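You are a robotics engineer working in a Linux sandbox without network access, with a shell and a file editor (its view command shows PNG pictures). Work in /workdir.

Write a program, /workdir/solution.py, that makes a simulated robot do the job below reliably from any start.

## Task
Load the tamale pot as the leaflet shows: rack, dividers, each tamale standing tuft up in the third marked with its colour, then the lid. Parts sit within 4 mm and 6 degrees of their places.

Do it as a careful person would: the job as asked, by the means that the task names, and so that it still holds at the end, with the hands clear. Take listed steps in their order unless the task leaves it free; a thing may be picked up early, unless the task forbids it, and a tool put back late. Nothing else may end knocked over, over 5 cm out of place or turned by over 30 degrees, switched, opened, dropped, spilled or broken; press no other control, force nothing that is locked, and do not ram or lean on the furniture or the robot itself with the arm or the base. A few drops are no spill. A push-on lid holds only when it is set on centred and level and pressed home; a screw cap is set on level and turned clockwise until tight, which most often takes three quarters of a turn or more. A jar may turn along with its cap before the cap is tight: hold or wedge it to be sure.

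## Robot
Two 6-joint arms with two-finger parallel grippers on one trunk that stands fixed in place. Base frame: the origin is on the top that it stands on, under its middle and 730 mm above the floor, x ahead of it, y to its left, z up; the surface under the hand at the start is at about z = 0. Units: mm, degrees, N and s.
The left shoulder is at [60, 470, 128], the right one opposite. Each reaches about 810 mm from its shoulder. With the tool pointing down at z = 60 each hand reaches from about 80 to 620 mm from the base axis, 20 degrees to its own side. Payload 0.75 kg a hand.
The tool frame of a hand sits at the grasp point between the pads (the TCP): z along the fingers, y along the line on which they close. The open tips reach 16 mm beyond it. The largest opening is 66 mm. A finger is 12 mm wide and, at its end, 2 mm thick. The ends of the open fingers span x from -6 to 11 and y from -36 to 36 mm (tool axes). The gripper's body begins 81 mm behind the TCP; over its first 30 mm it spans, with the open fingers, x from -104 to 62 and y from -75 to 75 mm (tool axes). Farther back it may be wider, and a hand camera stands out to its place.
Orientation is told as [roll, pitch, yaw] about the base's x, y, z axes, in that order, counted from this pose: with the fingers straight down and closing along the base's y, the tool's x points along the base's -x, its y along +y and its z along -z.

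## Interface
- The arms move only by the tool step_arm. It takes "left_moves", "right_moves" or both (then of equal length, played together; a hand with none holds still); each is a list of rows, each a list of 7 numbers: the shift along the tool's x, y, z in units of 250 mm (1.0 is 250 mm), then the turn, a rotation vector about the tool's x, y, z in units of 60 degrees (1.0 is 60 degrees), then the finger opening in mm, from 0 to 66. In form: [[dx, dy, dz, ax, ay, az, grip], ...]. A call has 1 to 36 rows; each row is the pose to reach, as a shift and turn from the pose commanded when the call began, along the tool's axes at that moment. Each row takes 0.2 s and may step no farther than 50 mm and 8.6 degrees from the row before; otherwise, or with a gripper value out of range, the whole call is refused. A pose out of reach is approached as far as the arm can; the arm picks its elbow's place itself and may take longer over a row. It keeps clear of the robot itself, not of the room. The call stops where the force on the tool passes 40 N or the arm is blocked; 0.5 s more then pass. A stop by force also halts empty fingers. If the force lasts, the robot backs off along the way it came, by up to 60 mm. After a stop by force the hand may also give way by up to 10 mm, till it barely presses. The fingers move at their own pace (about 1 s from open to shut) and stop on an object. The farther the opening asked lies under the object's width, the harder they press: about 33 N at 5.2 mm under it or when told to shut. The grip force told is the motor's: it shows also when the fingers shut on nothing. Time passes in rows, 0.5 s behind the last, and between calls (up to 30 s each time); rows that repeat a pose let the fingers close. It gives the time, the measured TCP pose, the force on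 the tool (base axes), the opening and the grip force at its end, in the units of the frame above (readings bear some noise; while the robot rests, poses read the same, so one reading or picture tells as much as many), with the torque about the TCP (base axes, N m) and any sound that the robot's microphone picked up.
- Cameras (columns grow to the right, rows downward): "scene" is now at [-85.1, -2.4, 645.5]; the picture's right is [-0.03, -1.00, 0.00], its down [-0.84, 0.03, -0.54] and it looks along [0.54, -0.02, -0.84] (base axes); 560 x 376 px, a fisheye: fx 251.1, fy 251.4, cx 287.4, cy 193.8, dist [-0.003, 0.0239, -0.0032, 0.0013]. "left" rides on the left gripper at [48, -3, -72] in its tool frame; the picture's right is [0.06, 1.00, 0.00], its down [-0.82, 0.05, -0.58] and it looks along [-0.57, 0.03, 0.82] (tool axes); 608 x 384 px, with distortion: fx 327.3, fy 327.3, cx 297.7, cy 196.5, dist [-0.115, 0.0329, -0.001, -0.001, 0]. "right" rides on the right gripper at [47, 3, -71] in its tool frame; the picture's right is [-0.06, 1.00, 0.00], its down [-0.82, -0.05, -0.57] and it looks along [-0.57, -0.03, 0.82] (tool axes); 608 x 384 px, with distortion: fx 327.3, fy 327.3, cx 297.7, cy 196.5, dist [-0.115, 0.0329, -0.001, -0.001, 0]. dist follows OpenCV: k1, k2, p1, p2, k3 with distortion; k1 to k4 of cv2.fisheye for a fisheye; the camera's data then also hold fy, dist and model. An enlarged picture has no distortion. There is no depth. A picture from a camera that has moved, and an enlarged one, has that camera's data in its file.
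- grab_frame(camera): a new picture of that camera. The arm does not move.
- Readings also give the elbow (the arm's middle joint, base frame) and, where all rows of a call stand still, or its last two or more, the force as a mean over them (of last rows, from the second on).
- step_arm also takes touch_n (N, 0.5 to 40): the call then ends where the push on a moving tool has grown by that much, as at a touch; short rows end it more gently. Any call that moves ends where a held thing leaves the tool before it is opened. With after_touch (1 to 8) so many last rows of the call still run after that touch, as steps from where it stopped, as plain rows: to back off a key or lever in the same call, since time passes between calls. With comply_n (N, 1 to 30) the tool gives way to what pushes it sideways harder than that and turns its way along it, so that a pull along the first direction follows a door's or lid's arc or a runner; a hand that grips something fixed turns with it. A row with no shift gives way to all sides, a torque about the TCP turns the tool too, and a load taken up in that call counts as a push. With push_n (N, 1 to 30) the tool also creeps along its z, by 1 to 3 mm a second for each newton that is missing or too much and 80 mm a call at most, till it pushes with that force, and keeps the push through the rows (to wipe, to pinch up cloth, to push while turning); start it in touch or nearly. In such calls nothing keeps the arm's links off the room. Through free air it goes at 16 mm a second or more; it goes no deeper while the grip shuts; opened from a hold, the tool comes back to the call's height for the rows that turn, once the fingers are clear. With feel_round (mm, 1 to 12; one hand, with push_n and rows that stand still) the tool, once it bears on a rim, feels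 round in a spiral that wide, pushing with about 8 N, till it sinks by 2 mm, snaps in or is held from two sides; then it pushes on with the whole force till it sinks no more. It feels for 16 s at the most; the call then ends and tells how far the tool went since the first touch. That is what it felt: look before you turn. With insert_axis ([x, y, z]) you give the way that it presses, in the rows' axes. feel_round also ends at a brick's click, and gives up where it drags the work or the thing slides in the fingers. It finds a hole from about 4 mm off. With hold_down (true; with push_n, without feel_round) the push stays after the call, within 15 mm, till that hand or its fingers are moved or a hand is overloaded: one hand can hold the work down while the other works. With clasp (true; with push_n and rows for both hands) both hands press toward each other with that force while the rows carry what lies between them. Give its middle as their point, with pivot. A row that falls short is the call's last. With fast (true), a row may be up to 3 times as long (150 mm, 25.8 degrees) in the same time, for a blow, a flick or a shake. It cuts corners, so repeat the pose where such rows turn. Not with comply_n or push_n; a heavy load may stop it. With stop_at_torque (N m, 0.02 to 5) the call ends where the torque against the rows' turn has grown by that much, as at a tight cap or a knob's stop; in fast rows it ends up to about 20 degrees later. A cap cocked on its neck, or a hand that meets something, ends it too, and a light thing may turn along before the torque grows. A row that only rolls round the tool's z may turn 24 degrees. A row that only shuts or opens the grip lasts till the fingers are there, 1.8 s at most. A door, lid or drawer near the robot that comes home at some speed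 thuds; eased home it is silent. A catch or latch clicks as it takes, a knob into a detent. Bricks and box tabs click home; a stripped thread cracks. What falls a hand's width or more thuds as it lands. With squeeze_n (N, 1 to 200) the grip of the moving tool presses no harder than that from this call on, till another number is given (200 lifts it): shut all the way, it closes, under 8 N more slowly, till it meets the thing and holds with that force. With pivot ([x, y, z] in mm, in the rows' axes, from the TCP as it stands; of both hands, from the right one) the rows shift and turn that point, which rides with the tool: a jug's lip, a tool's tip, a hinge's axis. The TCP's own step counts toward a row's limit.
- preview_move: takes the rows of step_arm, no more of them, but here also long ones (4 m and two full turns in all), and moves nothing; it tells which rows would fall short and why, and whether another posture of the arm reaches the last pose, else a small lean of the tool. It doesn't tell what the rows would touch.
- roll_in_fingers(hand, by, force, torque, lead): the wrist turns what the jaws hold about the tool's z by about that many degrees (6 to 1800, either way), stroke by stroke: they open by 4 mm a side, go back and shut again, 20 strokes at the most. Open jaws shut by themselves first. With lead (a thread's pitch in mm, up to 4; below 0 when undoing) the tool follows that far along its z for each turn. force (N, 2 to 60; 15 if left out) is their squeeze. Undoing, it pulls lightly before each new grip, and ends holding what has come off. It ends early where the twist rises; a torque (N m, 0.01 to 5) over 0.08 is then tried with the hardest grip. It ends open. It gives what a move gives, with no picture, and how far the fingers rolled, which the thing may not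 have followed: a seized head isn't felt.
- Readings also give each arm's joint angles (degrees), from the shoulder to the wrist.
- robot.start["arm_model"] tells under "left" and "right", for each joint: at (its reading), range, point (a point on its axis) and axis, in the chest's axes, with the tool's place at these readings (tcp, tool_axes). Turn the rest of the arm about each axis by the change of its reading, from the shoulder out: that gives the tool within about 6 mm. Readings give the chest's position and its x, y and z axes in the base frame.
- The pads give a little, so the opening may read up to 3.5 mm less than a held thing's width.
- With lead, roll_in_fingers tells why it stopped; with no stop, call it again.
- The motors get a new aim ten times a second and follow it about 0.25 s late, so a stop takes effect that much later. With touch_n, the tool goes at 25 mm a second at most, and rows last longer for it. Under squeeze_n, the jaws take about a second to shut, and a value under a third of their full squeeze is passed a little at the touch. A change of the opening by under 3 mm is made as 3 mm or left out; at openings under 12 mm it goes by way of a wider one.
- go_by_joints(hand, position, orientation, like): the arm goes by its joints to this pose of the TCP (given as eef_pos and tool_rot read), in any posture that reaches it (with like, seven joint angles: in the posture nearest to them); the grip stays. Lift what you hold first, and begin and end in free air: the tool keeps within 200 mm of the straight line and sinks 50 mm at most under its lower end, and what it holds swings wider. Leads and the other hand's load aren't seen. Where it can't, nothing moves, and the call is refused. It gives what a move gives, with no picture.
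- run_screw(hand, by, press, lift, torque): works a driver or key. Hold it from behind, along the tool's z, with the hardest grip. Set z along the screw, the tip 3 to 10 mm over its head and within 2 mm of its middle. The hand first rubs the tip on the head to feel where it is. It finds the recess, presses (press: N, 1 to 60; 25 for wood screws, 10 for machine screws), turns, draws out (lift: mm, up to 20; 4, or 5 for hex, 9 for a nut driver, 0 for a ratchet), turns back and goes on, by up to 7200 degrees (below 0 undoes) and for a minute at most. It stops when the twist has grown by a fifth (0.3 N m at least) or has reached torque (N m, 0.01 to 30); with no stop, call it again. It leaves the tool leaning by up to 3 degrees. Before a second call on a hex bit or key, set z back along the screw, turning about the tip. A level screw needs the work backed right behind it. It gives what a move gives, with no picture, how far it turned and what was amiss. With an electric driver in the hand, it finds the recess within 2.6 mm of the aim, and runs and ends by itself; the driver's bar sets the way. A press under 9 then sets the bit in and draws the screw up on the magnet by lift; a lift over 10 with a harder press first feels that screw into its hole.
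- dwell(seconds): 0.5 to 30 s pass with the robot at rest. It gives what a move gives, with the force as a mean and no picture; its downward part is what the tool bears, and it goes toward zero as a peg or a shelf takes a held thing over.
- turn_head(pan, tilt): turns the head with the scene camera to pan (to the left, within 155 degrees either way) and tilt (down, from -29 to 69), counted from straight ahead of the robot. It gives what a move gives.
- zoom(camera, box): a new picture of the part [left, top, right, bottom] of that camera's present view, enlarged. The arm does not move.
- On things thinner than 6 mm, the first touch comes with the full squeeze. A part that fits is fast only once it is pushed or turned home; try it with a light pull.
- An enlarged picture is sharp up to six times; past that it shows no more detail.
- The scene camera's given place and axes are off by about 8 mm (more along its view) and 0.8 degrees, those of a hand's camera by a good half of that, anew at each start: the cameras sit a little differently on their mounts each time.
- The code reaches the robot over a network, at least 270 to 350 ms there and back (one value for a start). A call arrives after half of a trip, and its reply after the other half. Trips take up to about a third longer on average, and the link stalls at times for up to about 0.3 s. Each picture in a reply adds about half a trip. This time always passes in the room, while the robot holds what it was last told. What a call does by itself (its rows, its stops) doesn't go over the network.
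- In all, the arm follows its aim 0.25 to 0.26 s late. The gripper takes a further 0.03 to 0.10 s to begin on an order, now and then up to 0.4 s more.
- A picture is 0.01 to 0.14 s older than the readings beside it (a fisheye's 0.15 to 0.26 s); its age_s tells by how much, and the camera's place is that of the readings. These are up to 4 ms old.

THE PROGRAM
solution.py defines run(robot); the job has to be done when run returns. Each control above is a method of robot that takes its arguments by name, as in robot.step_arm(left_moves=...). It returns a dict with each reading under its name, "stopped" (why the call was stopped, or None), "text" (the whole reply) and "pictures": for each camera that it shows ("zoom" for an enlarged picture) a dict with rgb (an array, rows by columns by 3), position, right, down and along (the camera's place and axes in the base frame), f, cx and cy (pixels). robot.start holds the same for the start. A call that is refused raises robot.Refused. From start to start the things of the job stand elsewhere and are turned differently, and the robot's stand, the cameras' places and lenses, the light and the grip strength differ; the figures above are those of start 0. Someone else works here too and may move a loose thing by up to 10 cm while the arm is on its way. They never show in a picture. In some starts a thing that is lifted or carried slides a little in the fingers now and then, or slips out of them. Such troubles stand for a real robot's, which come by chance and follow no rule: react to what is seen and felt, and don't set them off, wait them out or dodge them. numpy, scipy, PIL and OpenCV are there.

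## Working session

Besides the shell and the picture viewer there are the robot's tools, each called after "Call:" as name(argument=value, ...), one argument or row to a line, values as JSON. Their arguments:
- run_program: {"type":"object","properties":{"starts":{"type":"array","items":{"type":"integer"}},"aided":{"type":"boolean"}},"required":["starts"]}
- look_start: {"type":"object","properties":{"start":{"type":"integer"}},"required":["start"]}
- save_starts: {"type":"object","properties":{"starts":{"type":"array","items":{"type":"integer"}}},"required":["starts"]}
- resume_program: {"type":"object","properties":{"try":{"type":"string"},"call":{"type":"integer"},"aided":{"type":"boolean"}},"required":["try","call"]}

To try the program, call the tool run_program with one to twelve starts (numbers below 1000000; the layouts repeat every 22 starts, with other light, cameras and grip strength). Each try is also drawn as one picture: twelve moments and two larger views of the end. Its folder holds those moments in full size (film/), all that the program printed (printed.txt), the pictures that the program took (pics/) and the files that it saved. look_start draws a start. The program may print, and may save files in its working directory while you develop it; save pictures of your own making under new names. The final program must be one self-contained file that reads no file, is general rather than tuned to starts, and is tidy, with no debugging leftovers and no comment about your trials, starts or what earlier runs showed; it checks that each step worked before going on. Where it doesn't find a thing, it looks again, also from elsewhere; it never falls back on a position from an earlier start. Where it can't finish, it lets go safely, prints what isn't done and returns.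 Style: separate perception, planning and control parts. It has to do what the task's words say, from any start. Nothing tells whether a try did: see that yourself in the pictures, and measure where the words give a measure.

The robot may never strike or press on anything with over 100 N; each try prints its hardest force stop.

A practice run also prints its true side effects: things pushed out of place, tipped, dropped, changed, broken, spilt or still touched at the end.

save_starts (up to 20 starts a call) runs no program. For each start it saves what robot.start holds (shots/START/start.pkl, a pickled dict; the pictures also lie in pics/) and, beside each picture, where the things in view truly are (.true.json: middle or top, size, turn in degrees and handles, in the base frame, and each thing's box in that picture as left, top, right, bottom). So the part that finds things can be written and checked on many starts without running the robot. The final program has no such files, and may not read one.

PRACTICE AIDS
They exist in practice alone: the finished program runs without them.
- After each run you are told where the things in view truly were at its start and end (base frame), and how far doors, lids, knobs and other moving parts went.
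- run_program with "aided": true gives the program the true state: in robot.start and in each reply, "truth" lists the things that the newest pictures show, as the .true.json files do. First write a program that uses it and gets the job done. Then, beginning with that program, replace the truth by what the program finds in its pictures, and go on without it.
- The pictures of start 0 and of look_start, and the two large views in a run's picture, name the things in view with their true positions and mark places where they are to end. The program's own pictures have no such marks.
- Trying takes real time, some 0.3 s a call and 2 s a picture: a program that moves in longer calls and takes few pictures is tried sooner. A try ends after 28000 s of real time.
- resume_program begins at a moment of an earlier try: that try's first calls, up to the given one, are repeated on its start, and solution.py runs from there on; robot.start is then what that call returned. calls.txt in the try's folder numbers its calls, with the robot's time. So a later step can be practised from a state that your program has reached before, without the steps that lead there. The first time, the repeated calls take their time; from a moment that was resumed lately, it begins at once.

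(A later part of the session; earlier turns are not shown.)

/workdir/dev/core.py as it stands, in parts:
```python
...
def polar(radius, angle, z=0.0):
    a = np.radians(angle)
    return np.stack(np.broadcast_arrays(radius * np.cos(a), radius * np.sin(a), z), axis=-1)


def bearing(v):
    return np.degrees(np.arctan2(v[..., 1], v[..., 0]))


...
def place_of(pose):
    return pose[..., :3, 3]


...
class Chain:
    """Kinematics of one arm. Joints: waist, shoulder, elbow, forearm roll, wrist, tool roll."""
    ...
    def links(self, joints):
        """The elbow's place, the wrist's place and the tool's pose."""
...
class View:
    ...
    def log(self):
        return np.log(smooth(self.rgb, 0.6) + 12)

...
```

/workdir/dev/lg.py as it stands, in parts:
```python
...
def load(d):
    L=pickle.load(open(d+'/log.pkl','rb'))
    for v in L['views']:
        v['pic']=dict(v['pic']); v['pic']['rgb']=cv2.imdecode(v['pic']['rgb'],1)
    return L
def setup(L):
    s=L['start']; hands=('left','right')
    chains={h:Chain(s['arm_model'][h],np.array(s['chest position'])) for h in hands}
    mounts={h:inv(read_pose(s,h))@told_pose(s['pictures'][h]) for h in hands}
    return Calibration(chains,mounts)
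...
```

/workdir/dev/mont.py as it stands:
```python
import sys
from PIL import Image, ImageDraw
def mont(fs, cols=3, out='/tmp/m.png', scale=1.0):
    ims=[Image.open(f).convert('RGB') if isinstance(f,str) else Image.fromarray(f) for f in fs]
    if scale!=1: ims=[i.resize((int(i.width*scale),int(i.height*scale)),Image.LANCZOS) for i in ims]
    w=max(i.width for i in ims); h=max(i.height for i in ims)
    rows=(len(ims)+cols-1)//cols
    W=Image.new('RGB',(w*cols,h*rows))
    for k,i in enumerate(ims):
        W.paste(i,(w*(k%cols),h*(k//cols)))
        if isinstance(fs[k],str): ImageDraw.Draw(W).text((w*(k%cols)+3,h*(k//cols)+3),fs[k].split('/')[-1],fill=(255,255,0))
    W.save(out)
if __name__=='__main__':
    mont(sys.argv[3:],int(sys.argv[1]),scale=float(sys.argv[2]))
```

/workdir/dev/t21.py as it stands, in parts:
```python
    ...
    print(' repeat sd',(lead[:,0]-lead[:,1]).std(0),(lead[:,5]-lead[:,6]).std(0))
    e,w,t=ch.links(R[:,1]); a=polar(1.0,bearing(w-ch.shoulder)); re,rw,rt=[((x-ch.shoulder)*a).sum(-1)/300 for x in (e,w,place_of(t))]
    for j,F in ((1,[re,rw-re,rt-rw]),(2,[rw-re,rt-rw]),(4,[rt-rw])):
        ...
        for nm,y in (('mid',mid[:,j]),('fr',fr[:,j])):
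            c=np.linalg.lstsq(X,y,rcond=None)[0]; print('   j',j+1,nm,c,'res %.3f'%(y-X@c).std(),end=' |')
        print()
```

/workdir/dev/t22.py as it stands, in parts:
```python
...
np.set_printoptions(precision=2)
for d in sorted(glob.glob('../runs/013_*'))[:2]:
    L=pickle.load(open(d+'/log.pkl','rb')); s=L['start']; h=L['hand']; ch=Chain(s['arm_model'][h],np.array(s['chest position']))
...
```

```bash
cd /workdir/dev && export OMP_NUM_THREADS=1 && cat > t23.py <<'E'
from lg import *
import re, collections
np.set_printoptions(precision=3)
X=[];Y=[];S=[];ID=[]; PV=[]
for k,d in enumerate(sorted(glob.glob('../runs/013_*'))):
    L=pickle.load(open(d+'/log.pkl','rb')); s=L['start']; h=L['hand']; ch=Chain(s['arm_model'][h],np.array(s['chest position']))
    A=np.array([p[0] for p in L['probe']]).reshape(-1,8,6); R=np.array([p[1] for p in L['probe']]).reshape(-1,8,6); sg=np.sign(A[:,1]-A[:,0]); lead=A-R
    for i,w in ((0,1),(1,1),(5,-1),(6,-1)):
        e,wr,t=ch.links(R[:,i]); a=polar(1.0,bearing(wr-ch.shoulder)); re_,rw,rt=[((x-ch.shoulder)*a).sum(-1)/300 for x in (e,wr,place_of(t))]
        X.append(np.column_stack([re_,rw-re_,rt-rw])); Y.append(lead[:,i]); S.append(sg*w); ID.append(np.full(len(A),k))
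    for q,pre,t in L['prev']: PV.append((h,ch,q,t))
X,Y,S,ID=map(np.concatenate,(X,Y,S,ID))
for j,cols in ((0,[]),(1,[0]),(1,[0,2]),(2,[]),(2,[2]),(3,[]),(4,[]),(4,[2]),(5,[])):
    F=np.column_stack([np.ones(len(X)),X[:,cols]]); M=np.hstack([F,F*S[:,j:j+1]]); c=np.linalg.lstsq(M,Y[:,j],rcond=None)[0]; r=Y[:,j]-M@c
    print('j',j+1,cols,c,'res %.3f'%r.std(),'per start bias',np.array([r[ID==k].mean() for k in range(5)]),'fr',np.array([(r*S[:,j])[ID==k].mean() for k in range(5)]))
print(X.mean(0),X.std(0))
c=collections.Counter()
for h,ch,q,t in PV:
    for m in re.findall(r'row \d+: ([^;]*);',t): c[re.sub(r'[\d.]+','N',m)]+=1
print(c); print([t for _,_,_,t in PV if 'shoulder' in t][:2], [t for _,_,_,t in PV if 'body' in t][:2])
pickle.dump(PV,open('/tmp/pv.pkl','wb'))
E
python3 t23.py
```

```text
j 1 [] [0.008 0.169] res 0.145 per start bias [ 0.029  0.002 -0.027 -0.005  0.001] fr [ 0.029 -0.014  0.017  0.009 -0.041]
j 2 [0] [-0.574 -0.797  0.507  0.48 ] res 0.171 per start bias [-0.048  0.009 -0.036 -0.001  0.076] fr [ 0.026 -0.016  0.013 -0.007 -0.015]
j 2 [0, 2] [-0.566 -0.796 -0.07   0.502  0.48   0.035] res 0.170 per start bias [-0.05   0.008 -0.034 -0.002  0.077] fr [ 0.027 -0.016  0.012 -0.007 -0.016]
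j 3 [] [-0.477  0.422] res 0.224 per start bias [ 0.068 -0.02   0.043  0.012 -0.102] fr [ 0.061 -0.042  0.023 -0.076  0.034]
j 3 [2] [-0.441 -0.294  0.416  0.035] res 0.222 per start bias [ 0.061 -0.024  0.05   0.011 -0.099] fr [ 0.062 -0.042  0.023 -0.076  0.033]
j 4 [] [0.046 0.189] res 0.185 per start bias [-0.02  -0.023  0.03  -0.003  0.015] fr [-0.002  0.027  0.003 -0.014 -0.015]
j 5 [] [-0.058  0.243] res 0.194 per start bias [-0.043  0.052 -0.023 -0.004  0.018] fr [-0.052  0.02   0.029  0.034 -0.031]
j 5 [2] [-0.032 -0.218  0.253 -0.085] res 0.192 per start bias [-0.048  0.049 -0.018 -0.004  0.021] fr [-0.054  0.019  0.032  0.033 -0.03 ]
j 6 [] [-0.011  0.178] res 0.199 per start bias [ 0.04   0.021 -0.04  -0.027  0.006] fr [-0.018  0.    -0.012  0.04  -0.01 ]
[0.056 0.992 0.125] [0.315 0.009 0.106]
Counter({'joint N at its end (N is at the shoulder)': 489, "the arm would meet the robot's body": 269, 'the arm is stretched': 6, 'joint N, N at its end (N is at the shoulder)': 2})
['right hand would fall short: row 8, 9, 10, 11, 12, 13, 14, 15, 16 (row 8: joint 6 at its end (1 is at the shoulder); short by 9.0 mm and 62.0 degrees; another posture of the arm reaches the last pose)', 'right hand would fall short: row 6, 7, 8, 9, 10, 11, 12, 13, 14, 15, 16 (row 6: joint 6 at its end (1 is at the shoulder); short by 18.0 mm and 96.0 degrees; no clear posture reaches the last pose from here; it does with the tool turned by [-14.0, -1.0, -6.0] degrees about the base axes)'] ["right hand would fall short: row 16 (row 16: the arm would meet the robot's body; short by 12.0 mm and 0.0 degrees; no clear posture reaches the last pose from here; it does with the tool turned by [1.0, 13.0, -8.0] degrees about the base axes)", "right hand would fall short: row 14, 15, 16 (row 14: the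 arm would meet the robot's body; short by 13.0 mm and 0.0 degrees; no clear posture reaches the last pose from here)"]
```

```bash
cd /workdir && ls -la . src dev && wc -l src/* && cat dev/build.sh && cat src/00_head.py src/10_geom.py src/20_view.py
```

```text
.:
total 112
drwxr-xr-x  8 agent agent  4096 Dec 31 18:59 .
drwxr-xr-x 22 root  root   4096 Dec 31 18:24 ..
drwxr-xr-x  2 agent agent  4096 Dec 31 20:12 dev
drwxr-xr-x  2 agent agent  4096 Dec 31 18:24 pics
drwxr-xr-x 32 agent agent  4096 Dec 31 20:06 runs
drwxr-xr-x 42 agent agent  4096 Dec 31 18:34 shots
-rw-r--r--  1 agent agent 81711 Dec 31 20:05 solution.py
drwxr-xr-x  2 agent agent  4096 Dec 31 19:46 src
drwxr-xr-x  3 agent agent  4096 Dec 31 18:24 start0

dev:
total 376
drwxr-xr-x 2 agent agent   4096 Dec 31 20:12 .
drwxr-xr-x 8 agent agent   4096 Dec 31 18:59 ..
-rw-r--r-- 1 agent agent   4029 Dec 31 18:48 base.py
-rwxr-xr-x 1 agent agent    193 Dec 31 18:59 build.sh
-rw-r--r-- 1 agent agent 144754 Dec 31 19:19 cals.pkl
-rw-r--r-- 1 agent agent  73695 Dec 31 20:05 core.py
-rw-r--r-- 1 agent agent   1446 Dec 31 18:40 e1.py
-rw-r--r-- 1 agent agent   1000 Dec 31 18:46 e2.py
-rw-r--r-- 1 agent agent   2441 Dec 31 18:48 e3.py
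-rw-r--r-- 1 agent agent   1036 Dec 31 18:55 e4.py
-rw-r--r-- 1 agent agent   2218 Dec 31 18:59 e5.py
-rw-r--r-- 1 agent agent   2021 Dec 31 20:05 e6.py
-rw-r--r-- 1 agent agent   5995 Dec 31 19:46 harness.py
-rw-r--r-- 1 agent agent   1597 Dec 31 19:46 lg.py
-rw-r--r-- 1 agent agent    333 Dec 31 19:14 mkcal.py
-rw-r--r-- 1 agent agent    732 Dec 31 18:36 mont.py
-rw-r--r-- 1 agent agent      1 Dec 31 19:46 none.py
-rw-r--r-- 1 agent agent   3150 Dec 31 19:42 p1.py
-rw-r--r-- 1 agent agent    532 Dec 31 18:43 t1.py
-rw-r--r-- 1 agent agent   2430 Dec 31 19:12 t10.py
-rw-r--r-- 1 agent agent   2249 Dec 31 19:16 t11.py
-rw-r--r-- 1 agent agent   1136 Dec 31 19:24 t12.py
-rw-r--r-- 1 agent agent   1393 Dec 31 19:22 t13.py
-rw-r--r-- 1 agent agent   3346 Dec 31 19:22 t14.py
-rw-r--r-- 1 agent agent    844 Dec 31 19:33 t15.py
-rw-r--r-- 1 agent agent   1665 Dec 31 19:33 t16.py
-rw-r--r-- 1 agent agent    725 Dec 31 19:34 t17.py
-rw-r--r-- 1 agent agent    122 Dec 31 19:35 t18.py
-rw-r--r-- 1 agent agent    522 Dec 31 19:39 t19.py
-rw-r--r-- 1 agent agent   2899 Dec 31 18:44 t2.py
-rw-r--r-- 1 agent agent    786 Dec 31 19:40 t20.py
-rw-r--r-- 1 agent agent   1205 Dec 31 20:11 t21.py
-rw-r--r-- 1 agent agent   1211 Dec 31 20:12 t22.py
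-rw-r--r-- 1 agent agent   1527 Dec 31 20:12 t23.py
-rw-r--r-- 1 agent agent   2289 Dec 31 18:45 t3.py
-rw-r--r-- 1 agent agent   1904 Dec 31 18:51 t4.py
-rw-r--r-- 1 agent agent   1744 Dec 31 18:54 t5.py
-rw-r--r-- 1 agent agent   1326 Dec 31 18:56 t6.py
-rw-r--r-- 1 agent agent   1906 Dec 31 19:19 t7.py
-rw-r--r-- 1 agent agent   1730 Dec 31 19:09 t8.py
-rw-r--r-- 1 agent agent   1891 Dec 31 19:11 t9.py

src:
total 96
drwxr-xr-x 2 agent agent  4096 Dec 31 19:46 .
drwxr-xr-x 8 agent agent  4096 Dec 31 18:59 ..
-rw-r--r-- 1 agent agent  2181 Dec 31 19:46 00_head.py
-rw-r--r-- 1 agent agent  5571 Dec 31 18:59 10_geom.py
-rw-r--r-- 1 agent agent 10359 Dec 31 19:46 20_view.py
-rw-r--r-- 1 agent agent  5983 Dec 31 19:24 22_pot.py
-rw-r--r-- 1 agent agent  7767 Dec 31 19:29 24_tamale.py
-rw-r--r-- 1 agent agent  6735 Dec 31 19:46 26_parts.py
-rw-r--r-- 1 agent agent  8966 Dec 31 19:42 40_shapes.py
-rw-r--r-- 1 agent agent  7972 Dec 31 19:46 45_plan.py
-rw-r--r-- 1 agent agent  6513 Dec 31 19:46 60_ctrl.py
-rw-r--r-- 1 agent agent 11648 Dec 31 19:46 80_job.py
   45 src/00_head.py
  151 src/10_geom.py
  214 src/20_view.py
  118 src/22_pot.py
  144 src/24_tamale.py
  126 src/26_parts.py
  200 src/40_shapes.py
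  165 src/45_plan.py
  144 src/60_ctrl.py
  231 src/80_job.py
 1538 total
#!/bin/bash
cd /workdir
cat src/*.py > dev/core.py
if [ -n "$1" ]; then cat dev/core.py dev/harness.py dev/$1.py > solution.py; else cp dev/core.py solution.py; fi
python3 -c "import solution"
"""Load the tamale pot: rack, three dividers, nine tamales, lid.

The file has five parts: geometry, perception, planning, control and the job.
Lengths are in mm and angles in degrees; a pose is a 4 x 4 matrix in the base frame.
"""
import copy
import itertools
from dataclasses import dataclass, field
from functools import cached_property

import cv2
import numpy as np
from scipy import ndimage
from scipy.optimize import least_squares
from scipy.spatial import cKDTree
from scipy.spatial.transform import Rotation

# Sizes of the parts. A part's frame stands on its underside, with z up. The x axis of the pot
# points away from the pink mark, at a rail; that of the rack points at a notch.
HANDS = {"left": 1, "right": -1}
COLOURS = ("pink", "red", "green")
THIRDS = (0.0, 120.0, 240.0)
BOARD_SIZE, BOARD_TOP = (360.0, 780.0), 9.0
POT_INNER, POT_OUTER, POT_HEIGHT, POT_FLOOR, RAIL_HEIGHT = 90.0, 94.0, 142.0, 2.5, 110.5
MARK_INSIDE, MARK_OUTSIDE = (89.55, 25.9, 115.2, 138.8), (92.35, 14.0, 104.8, 133.0)    # radius, half angle, from, to
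MARK_LEVEL = 127.0
RACK_RADIUS, RACK_DECK, RACK_HEIGHT, HUB_RADIUS = 88.0, 26.0, 108.0, 16.0
HOLE_RINGS, HOLE_SPAN, HOLE_LEVEL = ((30.0, 2), (46.0, 4), (61.0, 5), (76.0, 6)), 104.0, 24.8
DIVIDER_LENGTH, DIVIDER_HEIGHT, DIVIDER_THICKNESS = 83.0, 98.0, 2.0
TAMALE_PROFILE = np.array([(0, 15.9), (3, 17.8), (8, 19.1), (35, 19.6), (48, 19.4), (58, 17.6), (66, 15.6),
                           (71, 13.2), (76, 9.1), (82, 8.7), (100, 11.7)])    # height, radius
TAMALE_BANDS = ((35.6, 41.1, 20.4), (75.9, 81.9, 8.9))                        # from, to, radius
TAMALE_HEIGHT, TAMALE_RADIUS = 100.0, 19.5
LID_RADIUS, LID_HEIGHT, KNOB_RADIUS, KNOB_LOW = 95.0, 43.0, 15.0, 29.0
LID_RIM, KNOB_TOP, KNOB_FOOT = (94.8, 8.0), (13.3, 42.5), (15.0, 29.0)    # radius, height
STAND_HEIGHT, LID_SKIRT = 18.0, 7.0
DIVIDER_SEAT, TAMALE_SEATS = 47.0, ((66.3, -38.2), (66.3, 38.2), (39.0, 0.0))    # radius, angle from the mark
FINGERTIP, PINCH = 17.0, 10.0    # how far beyond the TCP the fingers end, and where they pinch
FARTHEST = 680.0    # the arms reach nothing that lies farther ahead


class Trouble(Exception):
    """A step did not work out."""


# ======================================================================================
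# Geometry
# ======================================================================================

inv = np.linalg.inv
FINGERS_DOWN = np.diag([-1.0, 1.0, -1.0])
UP = np.array([0.0, 0.0, 1.0])


def norm(v):
    return np.linalg.norm(v, axis=-1)


def unit(v):
    return v / np.maximum(norm(v), 1e-9)[..., None]


def wrap(angle, period=360.0):
    return (angle + period / 2) % period - period / 2


def polar(radius, angle, z=0.0):
    a = np.radians(angle)
    return np.stack(np.broadcast_arrays(radius * np.cos(a), radius * np.sin(a), z), axis=-1)


def bearing(v):
    return np.degrees(np.arctan2(v[..., 1], v[..., 0]))


def grid(*axes):
    """All combinations of the given values, one to a row."""
    return np.stack(np.meshgrid(*axes, indexing="ij"), axis=-1).reshape(-1, len(axes)).astype(float)


def shift(x, y=None, z=None):
    offset = np.asarray(x, float) if y is None else np.stack(np.broadcast_arrays(x, y, z), axis=-1)
    pose = np.tile(np.eye(4), offset.shape[:-1] + (1, 1))
    pose[..., :3, 3] = offset
    return pose


def turn(axis, angle):
    a = np.radians(np.asarray(angle, float))
    i, j = {"x": (1, 2), "y": (2, 0), "z": (0, 1)}[axis]
    pose = np.tile(np.eye(4), a.shape + (1, 1))
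    pose[..., i, i] = pose[..., j, j] = np.cos(a)
    pose[..., j, i] = np.sin(a)
    pose[..., i, j] = -np.sin(a)
    return pose


def make_pose(rotation, position=(0, 0, 0)):
    pose = shift(position)
    pose[..., :3, :3] = rotation
    return pose


def upright(position, yaw=0.0):
    return shift(position) @ turn("z", yaw)


def pointing(heading, lean, spin=0.0):
    """Tool orientation: fingers down, their tips swung by `lean` towards `heading`."""
    return turn("z", heading) @ turn("y", -np.asarray(lean)) @ turn("z", spin) @ make_pose(FINGERS_DOWN)


def from_step(step):
    """The pose of a shift and a rotation vector."""
    return make_pose(Rotation.from_rotvec(step[..., 3:], degrees=True).as_matrix(), step[..., :3])


def to_step(pose):
    return np.concatenate([pose[..., :3, 3], Rotation.from_matrix(pose[..., :3, :3]).as_rotvec(degrees=True)], -1)


def apply(pose, points):
    return np.asarray(points, float) @ np.swapaxes(pose[..., :3, :3], -1, -2) + (
        pose[..., None, :3, 3] if pose.ndim > 2 else pose[:3, 3])


def place_of(pose):
    return pose[..., :3, 3]


def yaw_of(pose):
    return bearing(pose[..., :3, 0])


def tilt_of(pose):
    return np.degrees(np.arccos(np.clip(pose[..., 2, 2], -1, 1)))


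def blend(first, last, shares):
    """Poses on the straight way from one pose to another."""
    return first @ from_step(np.outer(shares, to_step(inv(first) @ last)))


class Chain:
    """Kinematics of one arm. Joints: waist, shoulder, elbow, forearm roll, wrist, tool roll."""

    USED = [0, 1, 3, 4, 5, 6]

    def __init__(self, model, chest):
        at, points, axes, self.limits = (np.array(model[key], float)[self.USED]
                                         for key in ("at", "point", "axis", "range"))
        shoulder, elbow, wrist, tcp = points[1], points[2], points[4], np.array(model["tcp"])
        self.shoulder = shoulder + chest
        self.upper, self.fore, self.tool = norm(elbow - shoulder), norm(wrist - elbow), norm(tcp - wrist)
        self.signs = np.sign([axes[0][2], 1, 1, axes[3] @ (wrist - elbow), 1, axes[5] @ (tcp - wrist)])
        ahead = polar(1.0, self.signs[0] * at[0])
        self.crook = np.degrees(np.arctan2((elbow - shoulder) @ ahead, (elbow - shoulder)[2])) - at[1]
        self.flange = np.eye(4)
        roll = bearing(self.pose(at)[:3, :3].T @ model["tool_axes"][0])
        self.flange = turn("z", 90 * round(roll / 90))

    def links(self, joints):
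        """The elbow's place, the wrist's place and the tool's pose."""
        q = np.moveaxis(joints * self.signs, -1, 0)
        waist = turn("z", q[0])
        forearm = waist @ turn("y", q[1] + q[2])
        elbow = self.shoulder + self.upper * (waist @ turn("y", q[1] + self.crook))[..., :3, 2]
        wrist = elbow + self.fore * forearm[..., :3, 2]
        tool = forearm @ turn("z", q[3]) @ turn("y", q[4]) @ turn("z", q[5]) @ self.flange
        tool[..., :3, 3] = wrist + self.tool * tool[..., :3, 2]
        return elbow, wrist, tool

    def pose(self, joints):
        return self.links(joints)[2]

    def joints(self, pose):
        """The elbow-up joint angles for a tool pose; out of reach, the arm is stretched."""
        span = place_of(pose) - self.tool * pose[..., :3, 2] - self.shoulder
        length, waist = norm(span), bearing(span)

        def corner(a, b, opposite):
            return np.degrees(np.arccos(np.clip((a * a + b * b - opposite ** 2) / (2 * a * b), -1, 1)))

        upper = np.degrees(np.arccos(span[..., 2] / length)) - corner(self.upper, length, self.fore)
        fore = upper + 180 - corner(self.upper, self.fore, length)
        rest = turn("y", -fore) @ turn("z", -waist) @ pose @ self.flange.T
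        roll, spin = bearing(rest[..., :3, 2]), bearing(rest[..., 2, :3] * [-1, 1, 1])
        shoulder = upper - self.crook
        return np.stack([waist, shoulder, fore - shoulder, roll, tilt_of(rest), spin], -1) * self.signs

    def slack(self, joints):
        """Degrees left to the nearest joint limit, to a stretched elbow or to a straight wrist."""
        to_limit = np.minimum(joints - self.limits[:, 0], self.limits[:, 1] - joints).min(-1) - 5
        return np.minimum(to_limit, np.minimum(joints[..., 2] - self.crook - 22, joints[..., 4] - 15))


# ======================================================================================
# Perception: pictures, and fitting a model to them
# ======================================================================================

# Ranges of hue and of saturation, each as: begins, is full from, is full to, ends.
DYES = {"pink": ((-40, -30, -4, 3), (0.3, 0.45, 0.85, 1.1)),
        "red": ((-4, 2, 14, 20), (0.5, 0.68, 1.0, 1.1)),
        "green": ((70, 82, 135, 150), (0.25, 0.45, 1.0, 1.1))}
HUSKS = {"pink": ((2, 10, 25, 31), (0.12, 0.25, 0.6, 0.72)),
         "red": ((16, 21, 30, 35), (0.5, 0.62, 0.9, 1.1)),
         "green": ((42, 49, 75, 90), (0.25, 0.42, 0.85, 1.1))}
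WOOD = ((20, 27, 46, 54), (0.2, 0.32, 0.75, 0.9))


def told_pose(picture):
    axes = np.column_stack([picture["right"], picture["down"], picture["along"]])
    return make_pose(Rotation.from_matrix(axes).as_matrix(), picture["position"])


class View:
    """A picture with its lens and the pose of its camera (x right, y down, z ahead)."""

    def __init__(self, camera, picture):
        self.camera, self.pose, self.told = camera, told_pose(picture), told_pose(picture)
        self.rgb = picture["rgb"].astype(np.float32)
        self.size = np.array(self.rgb.shape[1::-1])
        self.focal = np.array([picture["f"], picture.get("fy", picture["f"])])
        self.centre = np.array([picture["cx"], picture["cy"]])
        self.lens, self.dist = picture.get("model"), picture.get("dist")
        self.hidden = np.zeros(self.rgb.shape[:2], np.uint8)

    def hide(self, points):
        """Leave out what lies behind the outline of some points."""
        outline = cv2.convexHull(self.project(points).round().astype(np.int32))
        cv2.fillConvexPoly(self.hidden, outline, 1)
        cv2.polylines(self.hidden, [outline], True, 1, 9)

    @cached_property
    def hsv(self):
        return np.moveaxis(cv2.cvtColor(smooth(self.rgb, 0.7) + 1, cv2.COLOR_RGB2HSV), -1, 0)

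    @cached_property
    def log(self):
        return np.log(smooth(self.rgb, 0.6) + 12)

    @cached_property
    def dyes(self):
        """For each colour, how well every pixel fits a pot mark or a tamale's band."""
        return {colour: self.tinted(*DYES[colour]) for colour in COLOURS}

    def tinted(self, hues, saturations):
        """How well every pixel fits a range of hues and one of saturations, both with soft ends."""
        hue, saturation, value = self.hsv
        middle = (hues[0] + hues[-1]) / 2
        fit = np.interp(wrap(hue - middle) + middle, hues, [0, 1, 1, 0]) * np.interp(saturation, saturations, [0, 1, 1, 0])
        return (fit * ramp(value, 10, 22)).astype(np.float32)

    def project(self, points):
        """Pixels of points in the base frame; far off the picture for what lies behind the camera."""
        x, y, z = np.moveaxis((points - place_of(self.pose)) @ self.pose[:3, :3], -1, 0)
        if self.lens == "fisheye":
            r = np.hypot(x, y) + 1e-9
            angle = np.arctan2(r, z)
            scale = angle * np.polyval([*self.dist[::-1], 1], angle ** 2) / r
            x, y = x * scale, y * scale
        else:
            x, y = x / np.maximum(z, 1e-3), y / np.maximum(z, 1e-3)
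            if self.lens is not None:
                k1, k2, p1, p2, k3 = self.dist
                r2 = np.minimum(x * x + y * y, 4.0)
                scale = np.polyval([k3, k2, k1, 1], r2)
                x, y = (x * scale + 2 * p1 * x * y + p2 * (r2 + 2 * x * x),
                        y * scale + 2 * p2 * x * y + p1 * (r2 + 2 * y * y))
        return np.clip(np.stack([x, y], -1) * self.focal + self.centre, -1e4, 1e4)

    def shows(self, pixels, border=1):
        return ((pixels >= border) & (pixels <= self.size - 1 - border)).all(-1) & (sample(self.hidden, pixels) == 0)

    def towards(self, points):
        return unit(place_of(self.pose) - points)

    def scale(self, point):
        """Pixels to the millimetre at a point."""
        across = unit(np.cross(self.towards(point), self.pose[:3, 1]))
        return norm(self.project(point + across) - self.project(point))


def sample(image, pixels, outside=0.0):
    """Interpolated values of an image at an array of pixel positions."""
    flat = pixels.reshape(-1, 2).astype(np.float32)
    padded = np.resize(flat, (-(-max(len(flat), 1) // 1024), 1024, 2))
    values = cv2.remap(image, padded, None, cv2.INTER_LINEAR, borderValue=(outside,) * 4)
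    return values.reshape(-1, *image.shape[2:])[:len(flat)].reshape(pixels.shape[:-1] + image.shape[2:])


def smooth(image, sigma):
    return cv2.GaussianBlur(image, (0, 0), sigma)


def ramp(value, low, high):
    return np.clip((value - low) / (high - low), 0, 1)


def evidence(view, image, poses, points):
    """For each pose, the mean of an image at the model's points."""
    return sample(image, view.project(apply(poses, points))).mean(-1)


class Plan:
    """A square in the xy plane of a frame, cut into cells, onto which pictures are laid for searching."""

    def __init__(self, frame, half, cell):
        self.frame, self.cell = frame, cell
        self.axis = cell * np.arange(-int(half / cell), int(half / cell) + 1)
        self.points = apply(frame, grid(self.axis, self.axis, [0])).reshape(len(self.axis), -1, 3)

    def lay(self, view, image, height=0.0):
        return sample(image, view.project(self.points + height * self.frame[:3, 2]))

    def gather(self, layer, offsets):
        """For each cell, the mean of a layer at the given offsets from it."""
        steps = np.round(offsets[:, :2] / self.cell).astype(int)
        half = np.abs(steps).max()
        kernel = np.zeros((2 * half + 1,) * 2, np.float32)
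        np.add.at(kernel, tuple((steps + half).T), 1 / len(steps))
        return cv2.filter2D(layer.astype(np.float32), -1, kernel, borderType=cv2.BORDER_CONSTANT)

    def best(self, score, radius):
        """The highest score within a radius of the middle, and the frame shifted to that cell."""
        score = np.where(np.hypot(self.axis[:, None], self.axis) <= radius, score, -np.inf)
        i, j = np.unravel_index(score.argmax(), score.shape)
        return score[i, j], self.frame @ shift(self.axis[i], self.axis[j], 0)


@dataclass
class Matches:
    """Model points, the pixels where they were seen, and the directions in which that was measured."""
    view: View
    points: np.ndarray
    pixels: np.ndarray
    normals: np.ndarray
    sought: int

    def only(self, keep):
        return Matches(self.view, self.points[keep], self.pixels[keep], self.normals[keep], self.sought)

    def misses(self, pose):
        return ((self.view.project(apply(pose, self.points)) - self.pixels) * self.normals).sum(-1)


def match_edges(view, pose, image, points, along, outward, reach, least, signed=True, twin=None):
    """Look across a model's edges for the place where the image falls off outwards.

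    `along` and `outward` are directions at the points, `reach` is in pixels and `least` is the
    smallest slope that counts. Unless `signed`, a rise counts like a fall. `twin` is the way to a
    second edge that runs close beside a straight one.
    """
    pixels, ahead, beyond = (view.project(apply(pose, points + d)) for d in (0, 0.3 * along, 0.3 * outward))
    normals = unit(ahead - pixels)[:, ::-1] * [1, -1]
    normals *= np.sign(((beyond - pixels) * normals).sum(-1))[:, None]
    steps = np.arange(-reach - 1, reach + 1.1, 0.5)
    profile = sample(image, pixels[:, None] + steps[:, None] * normals[:, None])
    slope = -ndimage.gaussian_filter1d(profile, 2.0, axis=1, order=1, mode="nearest") * 2
    if not signed:
        slope = norm(slope) if slope.ndim == 3 else np.abs(slope)
    if twin is not None:
        apart = ((view.project(apply(pose, points + twin)) - pixels) * normals).sum(-1).mean()
        slope = slope + 0.8 * ndimage.shift(slope, (0, -2 * apart), order=1, mode="nearest")
    at = (slope * (1 - 0.4 * (steps / steps[-1]) ** 2))[:, 1:-1].argmax(1) + 1
    before, top, after = (slope[np.arange(len(at)), at + k] for k in (-1, 0, 1))
    bend = np.minimum(before - 2 * top + after, -1e-6)
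    offset = steps[at] + 0.25 * (before - after) / bend
    found = pixels + offset[:, None] * normals
    keep = (top > least) & (np.abs(offset - steps[at]) < 1) & view.shows(found, 3) & view.shows(pixels, 3)
    return Matches(view, points, found, normals, view.shows(pixels, 3).sum()).only(keep)


@dataclass
class Fit:
    """A fitted pose, how many matches support it, and their share of all that were sought."""
    pose: np.ndarray
    information: np.ndarray
    support: int = 0
    share: float = 0.0


def fit_pose(views, match, guess, spread, about, rough):
    """Fit a pose to pictures; `match(view, pose, reach)` gives a list of Matches.

    `spread` tells how far the guess may be off along its own axes and in turns about the model's
    point `about`. The search for matches begins `rough` mm wide and narrows down.
    """
    prior = np.diag(1 / np.array(spread, float) ** 2)
    before, after = guess @ shift(about), shift(-np.array(about))
    scales = [view.scale(place_of(before)) for view in views]
    step = np.zeros(6)
    for width in rough * np.array([1.0, 0.8, 0.55, 0.35, 0.2, 0.1]):
        reaches = [max(width * scale, 3.0) for scale in scales]
        found = [(m, reach) for view, reach in zip(views, reaches) for m in match(view, before @ from_step(step) @ after, reach)]
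        sought, found = sum(m.sought for m, _ in found), [(m, reach) for m, reach in found if len(m.points)]
        if not found:
            return Fit(guess, prior)
        widths = np.concatenate([np.full(len(m.points), reach) for m, reach in found])
        for narrowing in (1.0, 0.5, 0.3, 0.2):
            poses = before @ from_step(step + 0.01 * np.eye(7, 6, -1)) @ after
            misses = np.concatenate([m.misses(poses) for m, _ in found], axis=1)
            misses, slopes, tolerance = misses[0], (misses[1:] - misses[0]) / 0.01, narrowing * widths
            weighted = slopes / (1 + (misses / tolerance) ** 2) ** 1.5 / tolerance ** 2
            information = weighted @ slopes.T + prior
            step = step - np.linalg.solve(information, weighted @ misses + prior @ step)
    support = int((np.abs(misses) < 0.5 * widths).sum())
    return Fit(before @ from_step(step) @ after, information, support, support / sought)
```

```bash
cd /workdir && cat src/22_pot.py src/24_tamale.py
```

```text
# ======================================================================================
# Perception: the pot, and the calibration of cameras and arms on it
# ======================================================================================

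def dye_signal(view, colour):
    """An image that falls off at the edges of a mark or a band."""
    weights = {"pink": (0.5, -1.0, 0.5), "red": (0.7, -1.2, 0.3), "green": (-0.9, 1.0, -0.1)}[colour]
    return view.rgb @ np.float32(weights)


def find_pot(view, near, radius, yaws, orders):
    """Search for the three marks. Gives the pot's rough pose and the angle of each colour's third."""
    plan = Plan(shift(near[0], near[1], BOARD_TOP), radius + POT_OUTER, 3.0)
    layers = {colour: smooth(plan.lay(view, dye, MARK_LEVEL), 1.0) for colour, dye in view.dyes.items()}
    best = (1.3, None, None)
    for yaw, thirds in itertools.product(yaws, orders):
        arcs = [plan.gather(layers[colour], polar(POT_INNER, yaw + angle + np.linspace(-22, 22, 23)))
                for colour, angle in thirds.items()]
        score, pose = plan.best(np.sqrt(np.maximum(arcs, 0)).sum(0), radius)
        if score > best[0]:
            best = (score, pose @ turn("z", yaw), thirds)
    return best[1:]


def mark_outline(middle, radius, half, low, high):
    """Points round a mark, with the directions along its edge and out of it."""
    across, heights = middle + np.linspace(-half + 1.5, half - 1.5, int(half)), np.linspace(low + 2, high - 2, 11)
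    parts = []
    for height, sign in ((low, -1), (high, 1)):
        parts.append((polar(radius, across, height), polar(1.0, across + 90), np.tile(sign * UP, (len(across), 1))))
    for sign in (-1, 1):
        angles = np.full(len(heights), middle + sign * half)
        parts.append((polar(radius, angles, heights), np.tile(UP, (len(heights), 1)), polar(sign, angles + 90)))
    return [np.concatenate(part) for part in zip(*parts)]


def past_pot(points, eye):
    """Whether the pot's wall leaves points in view of an eye above its rim; all in the pot's frame."""
    share = np.clip((POT_HEIGHT - points[..., 2:]) / np.maximum(eye[2] - points[..., 2:], 1.0), 0, 1)
    start, way = points[..., :2], (share * (eye - points))[..., :2]
    nearest = start + way * np.clip(-(start * way).sum(-1) / (norm(way) ** 2 + 1e-6), 0, 1)[..., None]
    return (norm(nearest) > POT_OUTER) | ((norm(start) < POT_OUTER) & (norm(start + way) < POT_INNER - 1)) | (share[..., 0] == 0)


def fit_pot(views, guess, thirds, spread, rough):
    """The pot's pose from the edges of its marks."""

    def match(view, pose, reach):
        eye = place_of(inv(pose) @ view.pose)
        for (colour, middle), size in itertools.product(thirds.items(), (MARK_INSIDE, MARK_OUTSIDE)):
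            points, along, outward = mark_outline(middle, *size)
            facing = (unit(points * [1, 1, 0]) * unit(eye - points)).sum(-1)
            seen = (facing < -0.25) & past_pot(points, eye) if size is MARK_INSIDE else facing > 0.25
            m = match_edges(view, pose, dye_signal(view, colour), points[seen], along[seen], outward[seen], reach, 1.5)
            yield m.only(sample(view.dyes[colour], m.pixels - 3 * m.normals) > 0.4)

    return fit_pose(views, match, guess, spread, (0, 0, MARK_LEVEL), rough)


class Calibration:
    """Errors of the arms' readings and of the cameras' mounts, solved from sightings of the pot."""

    # How large the errors usually are. For an arm: its camera's mount, its joints, its shoulder's place.
    ARM_SPREAD = [3.5, 3.5, 6.5, 0.3, 0.3, 0.3, 1.0, 0.6, 0.6, 3, 2, 3, 3.5, 3.5, 1.5]
    SPREADS = {"scene": [5, 5, 9, 0.5, 0.5, 0.5], "left": ARM_SPREAD, "right": ARM_SPREAD,
               "pot": [30, 30, 0.3, 0.01, 0.01, 10]}
    NOISE = np.diag([0.2, 0.2, 0.2, 0.06, 0.06, 0.06]) ** 2

    def __init__(self, chains, mounts):
        self.chains, self.mounts = chains, mounts
        self.errors = {name: np.zeros(len(spread)) for name, spread in self.SPREADS.items()}
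        self.first_pot, self.sightings = np.eye(4), []

    @property
    def pot(self):
        return self.first_pot @ from_step(self.errors["pot"])

    def mount(self, hand):
        return self.mounts[hand] @ from_step(self.errors[hand][:6])

    def offsets(self, hand):
        return self.errors[hand][6:12]

    def true_chain(self, hand):
        chain = copy.copy(self.chains[hand])
        chain.shoulder = chain.shoulder + self.errors[hand][12:]
        return chain

    def camera_pose(self, camera, told):
        if camera == "scene":
            return told @ from_step(self.errors[camera])
        read = self.chains[camera].joints(told @ inv(self.mounts[camera]))
        return self.true_chain(camera).pose(read + self.offsets(camera)) @ self.mount(camera)

    def add(self, view, fit):
        weight = np.linalg.cholesky(inv(2 * inv(fit.information) + self.NOISE)).T
        self.sightings.append((view.camera, view.told, shift(0, 0, -MARK_LEVEL) @ inv(fit.pose) @ view.pose, weight))

    def misfits(self):
        marks, misfits = self.pot @ shift(0, 0, MARK_LEVEL), []
        for camera, group in itertools.groupby(self.sightings, key=lambda sighting: sighting[0]):
            _, told, seen, weight = map(np.array, zip(*group))
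            misfits.append((weight @ to_step(seen @ inv(self.camera_pose(camera, told)) @ marks)[..., None])[..., 0])
        return np.concatenate(misfits)

    def solve(self):
        spreads = np.concatenate(list(self.SPREADS.values()))
        cuts = np.cumsum([len(spread) for spread in self.SPREADS.values()])[:-1]

        def residuals(scaled):
            self.errors = dict(zip(self.SPREADS, np.split(scaled * spreads, cuts)))
            misfits = self.misfits()
            return np.concatenate([(misfits / (1 + (norm(misfits)[:, None] / 5) ** 2) ** 0.25).ravel(), scaled])

        start = np.concatenate(list(self.errors.values())) / spreads
        residuals(least_squares(residuals, start, method="lm", ftol=1e-4).x)


# ======================================================================================
# Perception: the board and the tamales
# ======================================================================================

def find_board(view, pot):
    """The board's pose, with x along its short side, from the edges of the wood under the pot."""
    wood, half = smooth(view.tinted(*WOOD), 0.8), np.array(BOARD_SIZE) / 2
    sides = [(turn("z", angle), half[k % 2], half[1 - k % 2]) for k, angle in enumerate((0, 90, 180, 270))]
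    points = np.concatenate([apply(side, grid([out], np.linspace(-run + 10, run - 10, 40), [0])) for side, out, run in sides])
    outward = np.repeat([side[:3, 0] for side, _, _ in sides], 40, axis=0)
    plan = Plan(shift(place_of(pot)), 600, 6.0)
    layer, found = plan.lay(view, wood), []
    for yaw in np.arange(-90, 90, 3):
        inner, outer = (plan.gather(layer, apply(turn("z", yaw), points + 12 * sign * outward)) for sign in (-1, 1))
        found.append((*plan.best(inner - outer, 200), yaw))
    _, place, yaw = max(found, key=lambda entry: entry[0])
    return fit_pose([view], lambda view, pose, reach: [
        match_edges(view, pose, wood, points, np.cross(UP, outward), outward, reach, 0.05)],
        place @ turn("z", yaw), [10, 10, 0.01, 0.01, 0.01, 3], (0, 0, 0), 15).pose


def beyond_board(board, places):
    """How far places lie outside the board's outline; negative on the board."""
    return (np.abs(apply(inv(board), places)[..., :2]) - np.array(BOARD_SIZE) / 2).max(-1)


def ground(board, places):
    return BOARD_TOP * (beyond_board(board, places) < 0)


def widened(image):
    return smooth(cv2.dilate(image, np.ones((3, 3))), 0.8)


def facing(view, poses):
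    """Poses of a round thing, turned about its axis so that x points towards the camera."""
    axis = poses[..., :3, 2]
    side = unit(np.cross(axis, place_of(view.pose) - place_of(poses)))
    return make_pose(np.stack([np.cross(side, axis), side, axis], -1), place_of(poses))


def tamale_radius(height):
    return np.interp(height, *TAMALE_PROFILE.T)


def tamale_rings(heights, half, count):
    height, angle = grid(heights, np.linspace(-half, half, count)).T
    return polar(tamale_radius(height), angle, height)


def tamale_score(view, poses, dye, husk, pot):
    """How well two bands and the husk between them show where these poses would have them."""
    poses, eye = facing(view, poses), place_of(inv(pot) @ view.pose)

    def shown(image, points):
        points = apply(poses, points)
        pixels = view.project(points)
        seen = view.shows(pixels) & past_pot(apply(inv(pot), points), eye)
        return (sample(image, pixels) * seen).sum(-1) / np.maximum(seen.sum(-1), 0.7 * seen.shape[-1])

    waist, neck = (shown(dye, polar(radius, np.linspace(-75, 75, 9), (low + high) / 2)) for low, high, radius in TAMALE_BANDS)
    from_side = ramp((view.towards(place_of(poses)) * poses[..., :3, 0]).sum(-1), 0.3, 0.55)
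    stray = from_side * shown(dye, tamale_rings([24, 53, 94], 55, 4))
    return np.cbrt(waist * (0.1 + 0.9 * neck) * shown(husk, tamale_rings([50, 58, 66], 55, 4))) * np.maximum(1 - 2 * stray, 0)


def resting_poses(board, places):
    """Tamales that stand, or lie in any direction, with their lower band over the given places."""
    band = np.mean(TAMALE_BANDS[0][:2])
    lying = turn("z", np.arange(0, 360, 12)) @ shift(-band, 0, TAMALE_RADIUS) @ turn("y", 90)
    floors = shift(places[:, 0], places[:, 1], ground(board, places))
    return (floors[:, None] @ np.concatenate([[np.eye(4)], lying])).reshape(-1, 4, 4)


def silhouette(view, pose, profile, heights):
    """Points on both outlines of a round thing, with the directions along and out of them."""
    eye = place_of(inv(pose) @ view.pose)
    radius = np.interp(heights, *profile.T)
    flare = (np.interp(heights + 1, *profile.T) - np.interp(heights - 1, *profile.T)) / 2
    cosine = (radius + flare * (eye[2] - heights)) / max(norm(eye[:2]), 1.0)
    heights, radius, flare, cosine = (np.tile(a[np.abs(cosine) < 0.85], 2) for a in (heights, radius, flare, cosine))
    angle = bearing(eye) + np.degrees(np.arccos(cosine)) * np.repeat([-1, 1], len(cosine) // 2)
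    points, outward = polar(radius, angle, heights), unit(polar(1.0, angle, -flare))
    return points, unit(np.cross(outward, eye - points)), outward


def fit_tamale(views, guess, colour, spread, rough):
    """A tamale's pose from its outline and the edges of its bands."""

    def match(view, pose, reach):
        eye = place_of(inv(pose) @ view.pose)
        signal = dye_signal(view, colour) / (view.rgb.mean(-1) + 20)
        for (low, high, radius), sign in itertools.product(TAMALE_BANDS, (-1, 1)):
            angles = bearing(eye) + np.linspace(-65, 65, int(0.7 * radius))
            m = match_edges(view, pose, signal, polar(radius, angles, high if sign > 0 else low), polar(1.0, angles + 90),
                            np.tile(sign * UP, (len(angles), 1)), reach, 0.015)
            yield m.only(sample(view.dyes[colour], m.pixels - 2 * m.normals) > 0.25)
        heights = np.r_[8:34:3, 45:75:2.5, 85:98:3]
        yield match_edges(view, pose, view.log, *silhouette(view, pose, TAMALE_PROFILE, heights), reach, 0.04, False)

    return fit_pose(views, match, guess, spread, (0, 0, 50), rough)


def resting_spread(pose):
    return [6, 6, 0.6, 0.3, 0.3, 0.1] if tilt_of(pose) < 45 else [0.6, 6, 6, 8, 1.5, 0.1]


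def best_tamales(views, colour, poses, pot, spread, most):
    """Of many poses, those that the pictures bear out best, each as (score, pose)."""
    dyes = [widened(view.dyes[colour]) for view in views]
    husks = [view.tinted(*HUSKS[colour]) for view in views]
    found, heights = [], np.arange(0, TAMALE_HEIGHT, 3)
    while len(poses) and len(found) < most:
        scores = np.array([tamale_score(view, poses, dye, husk, pot) for view, dye, husk in zip(views, dyes, husks)])
        keep = scores.max(0) > 0.5
        if not keep.any():
            break
        poses, scores = poses[keep], scores[:, keep]
        index = (np.maximum(scores - 0.25, 0) ** 2).sum(0).argmax()
        witnesses = [views[k] for k in np.argsort(-scores[:, index])[:2] if scores[k, index] > 0.5]
        pose = fit_tamale(witnesses, poses[index], colour, spread(poses[index]), 4).pose
        found.append((scores[:, index].max(), pose))
        for view, dye in zip(views, dyes):
            for pixel, radius in zip(view.project(apply(pose, polar(0.0, 0, heights))), tamale_radius(heights) + 3):
                cv2.circle(dye, pixel.round().astype(int), int(radius * view.scale(place_of(pose))), 0, -1)
        poses = poses[norm(apply(poses, [[0, 0, 40]]) - apply(pose, [0, 0, 40]))[:, 0] > 30]
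    return found


def find_tamales(views, colour, pot, board, near, radius, most):
    """The tamales of one colour that rest on the board or the table, each as (score, pose)."""
    plan, poses = Plan(shift(near[0], near[1], 33.0), radius, 3.0), []
    allowed = (norm(plan.points - place_of(plan.frame)) < radius) & (norm((plan.points - place_of(pot))[..., :2]) > POT_OUTER + 12)
    allowed &= plan.points[..., 0] < FARTHEST
    band = polar(TAMALE_BANDS[0][2], np.array([-50, 0, 50]), np.mean(TAMALE_BANDS[0][:2]))
    for view in views:
        dye, husk = widened(view.dyes[colour]), view.tinted(*HUSKS[colour])
        likely = plan.lay(view, dye * (cv2.dilate(husk, np.ones((13, 13))) > 0.5)) > 0.5
        some = resting_poses(board, plan.points[ndimage.maximum_filter(likely, 19) & allowed])
        some = some[evidence(view, dye, facing(view, some), band) > 0.25]
        poses.append(some[tamale_score(view, some, dye, husk, pot) > 0.5])
    return best_tamales(views, colour, np.concatenate(poses), pot, resting_spread, most)
```

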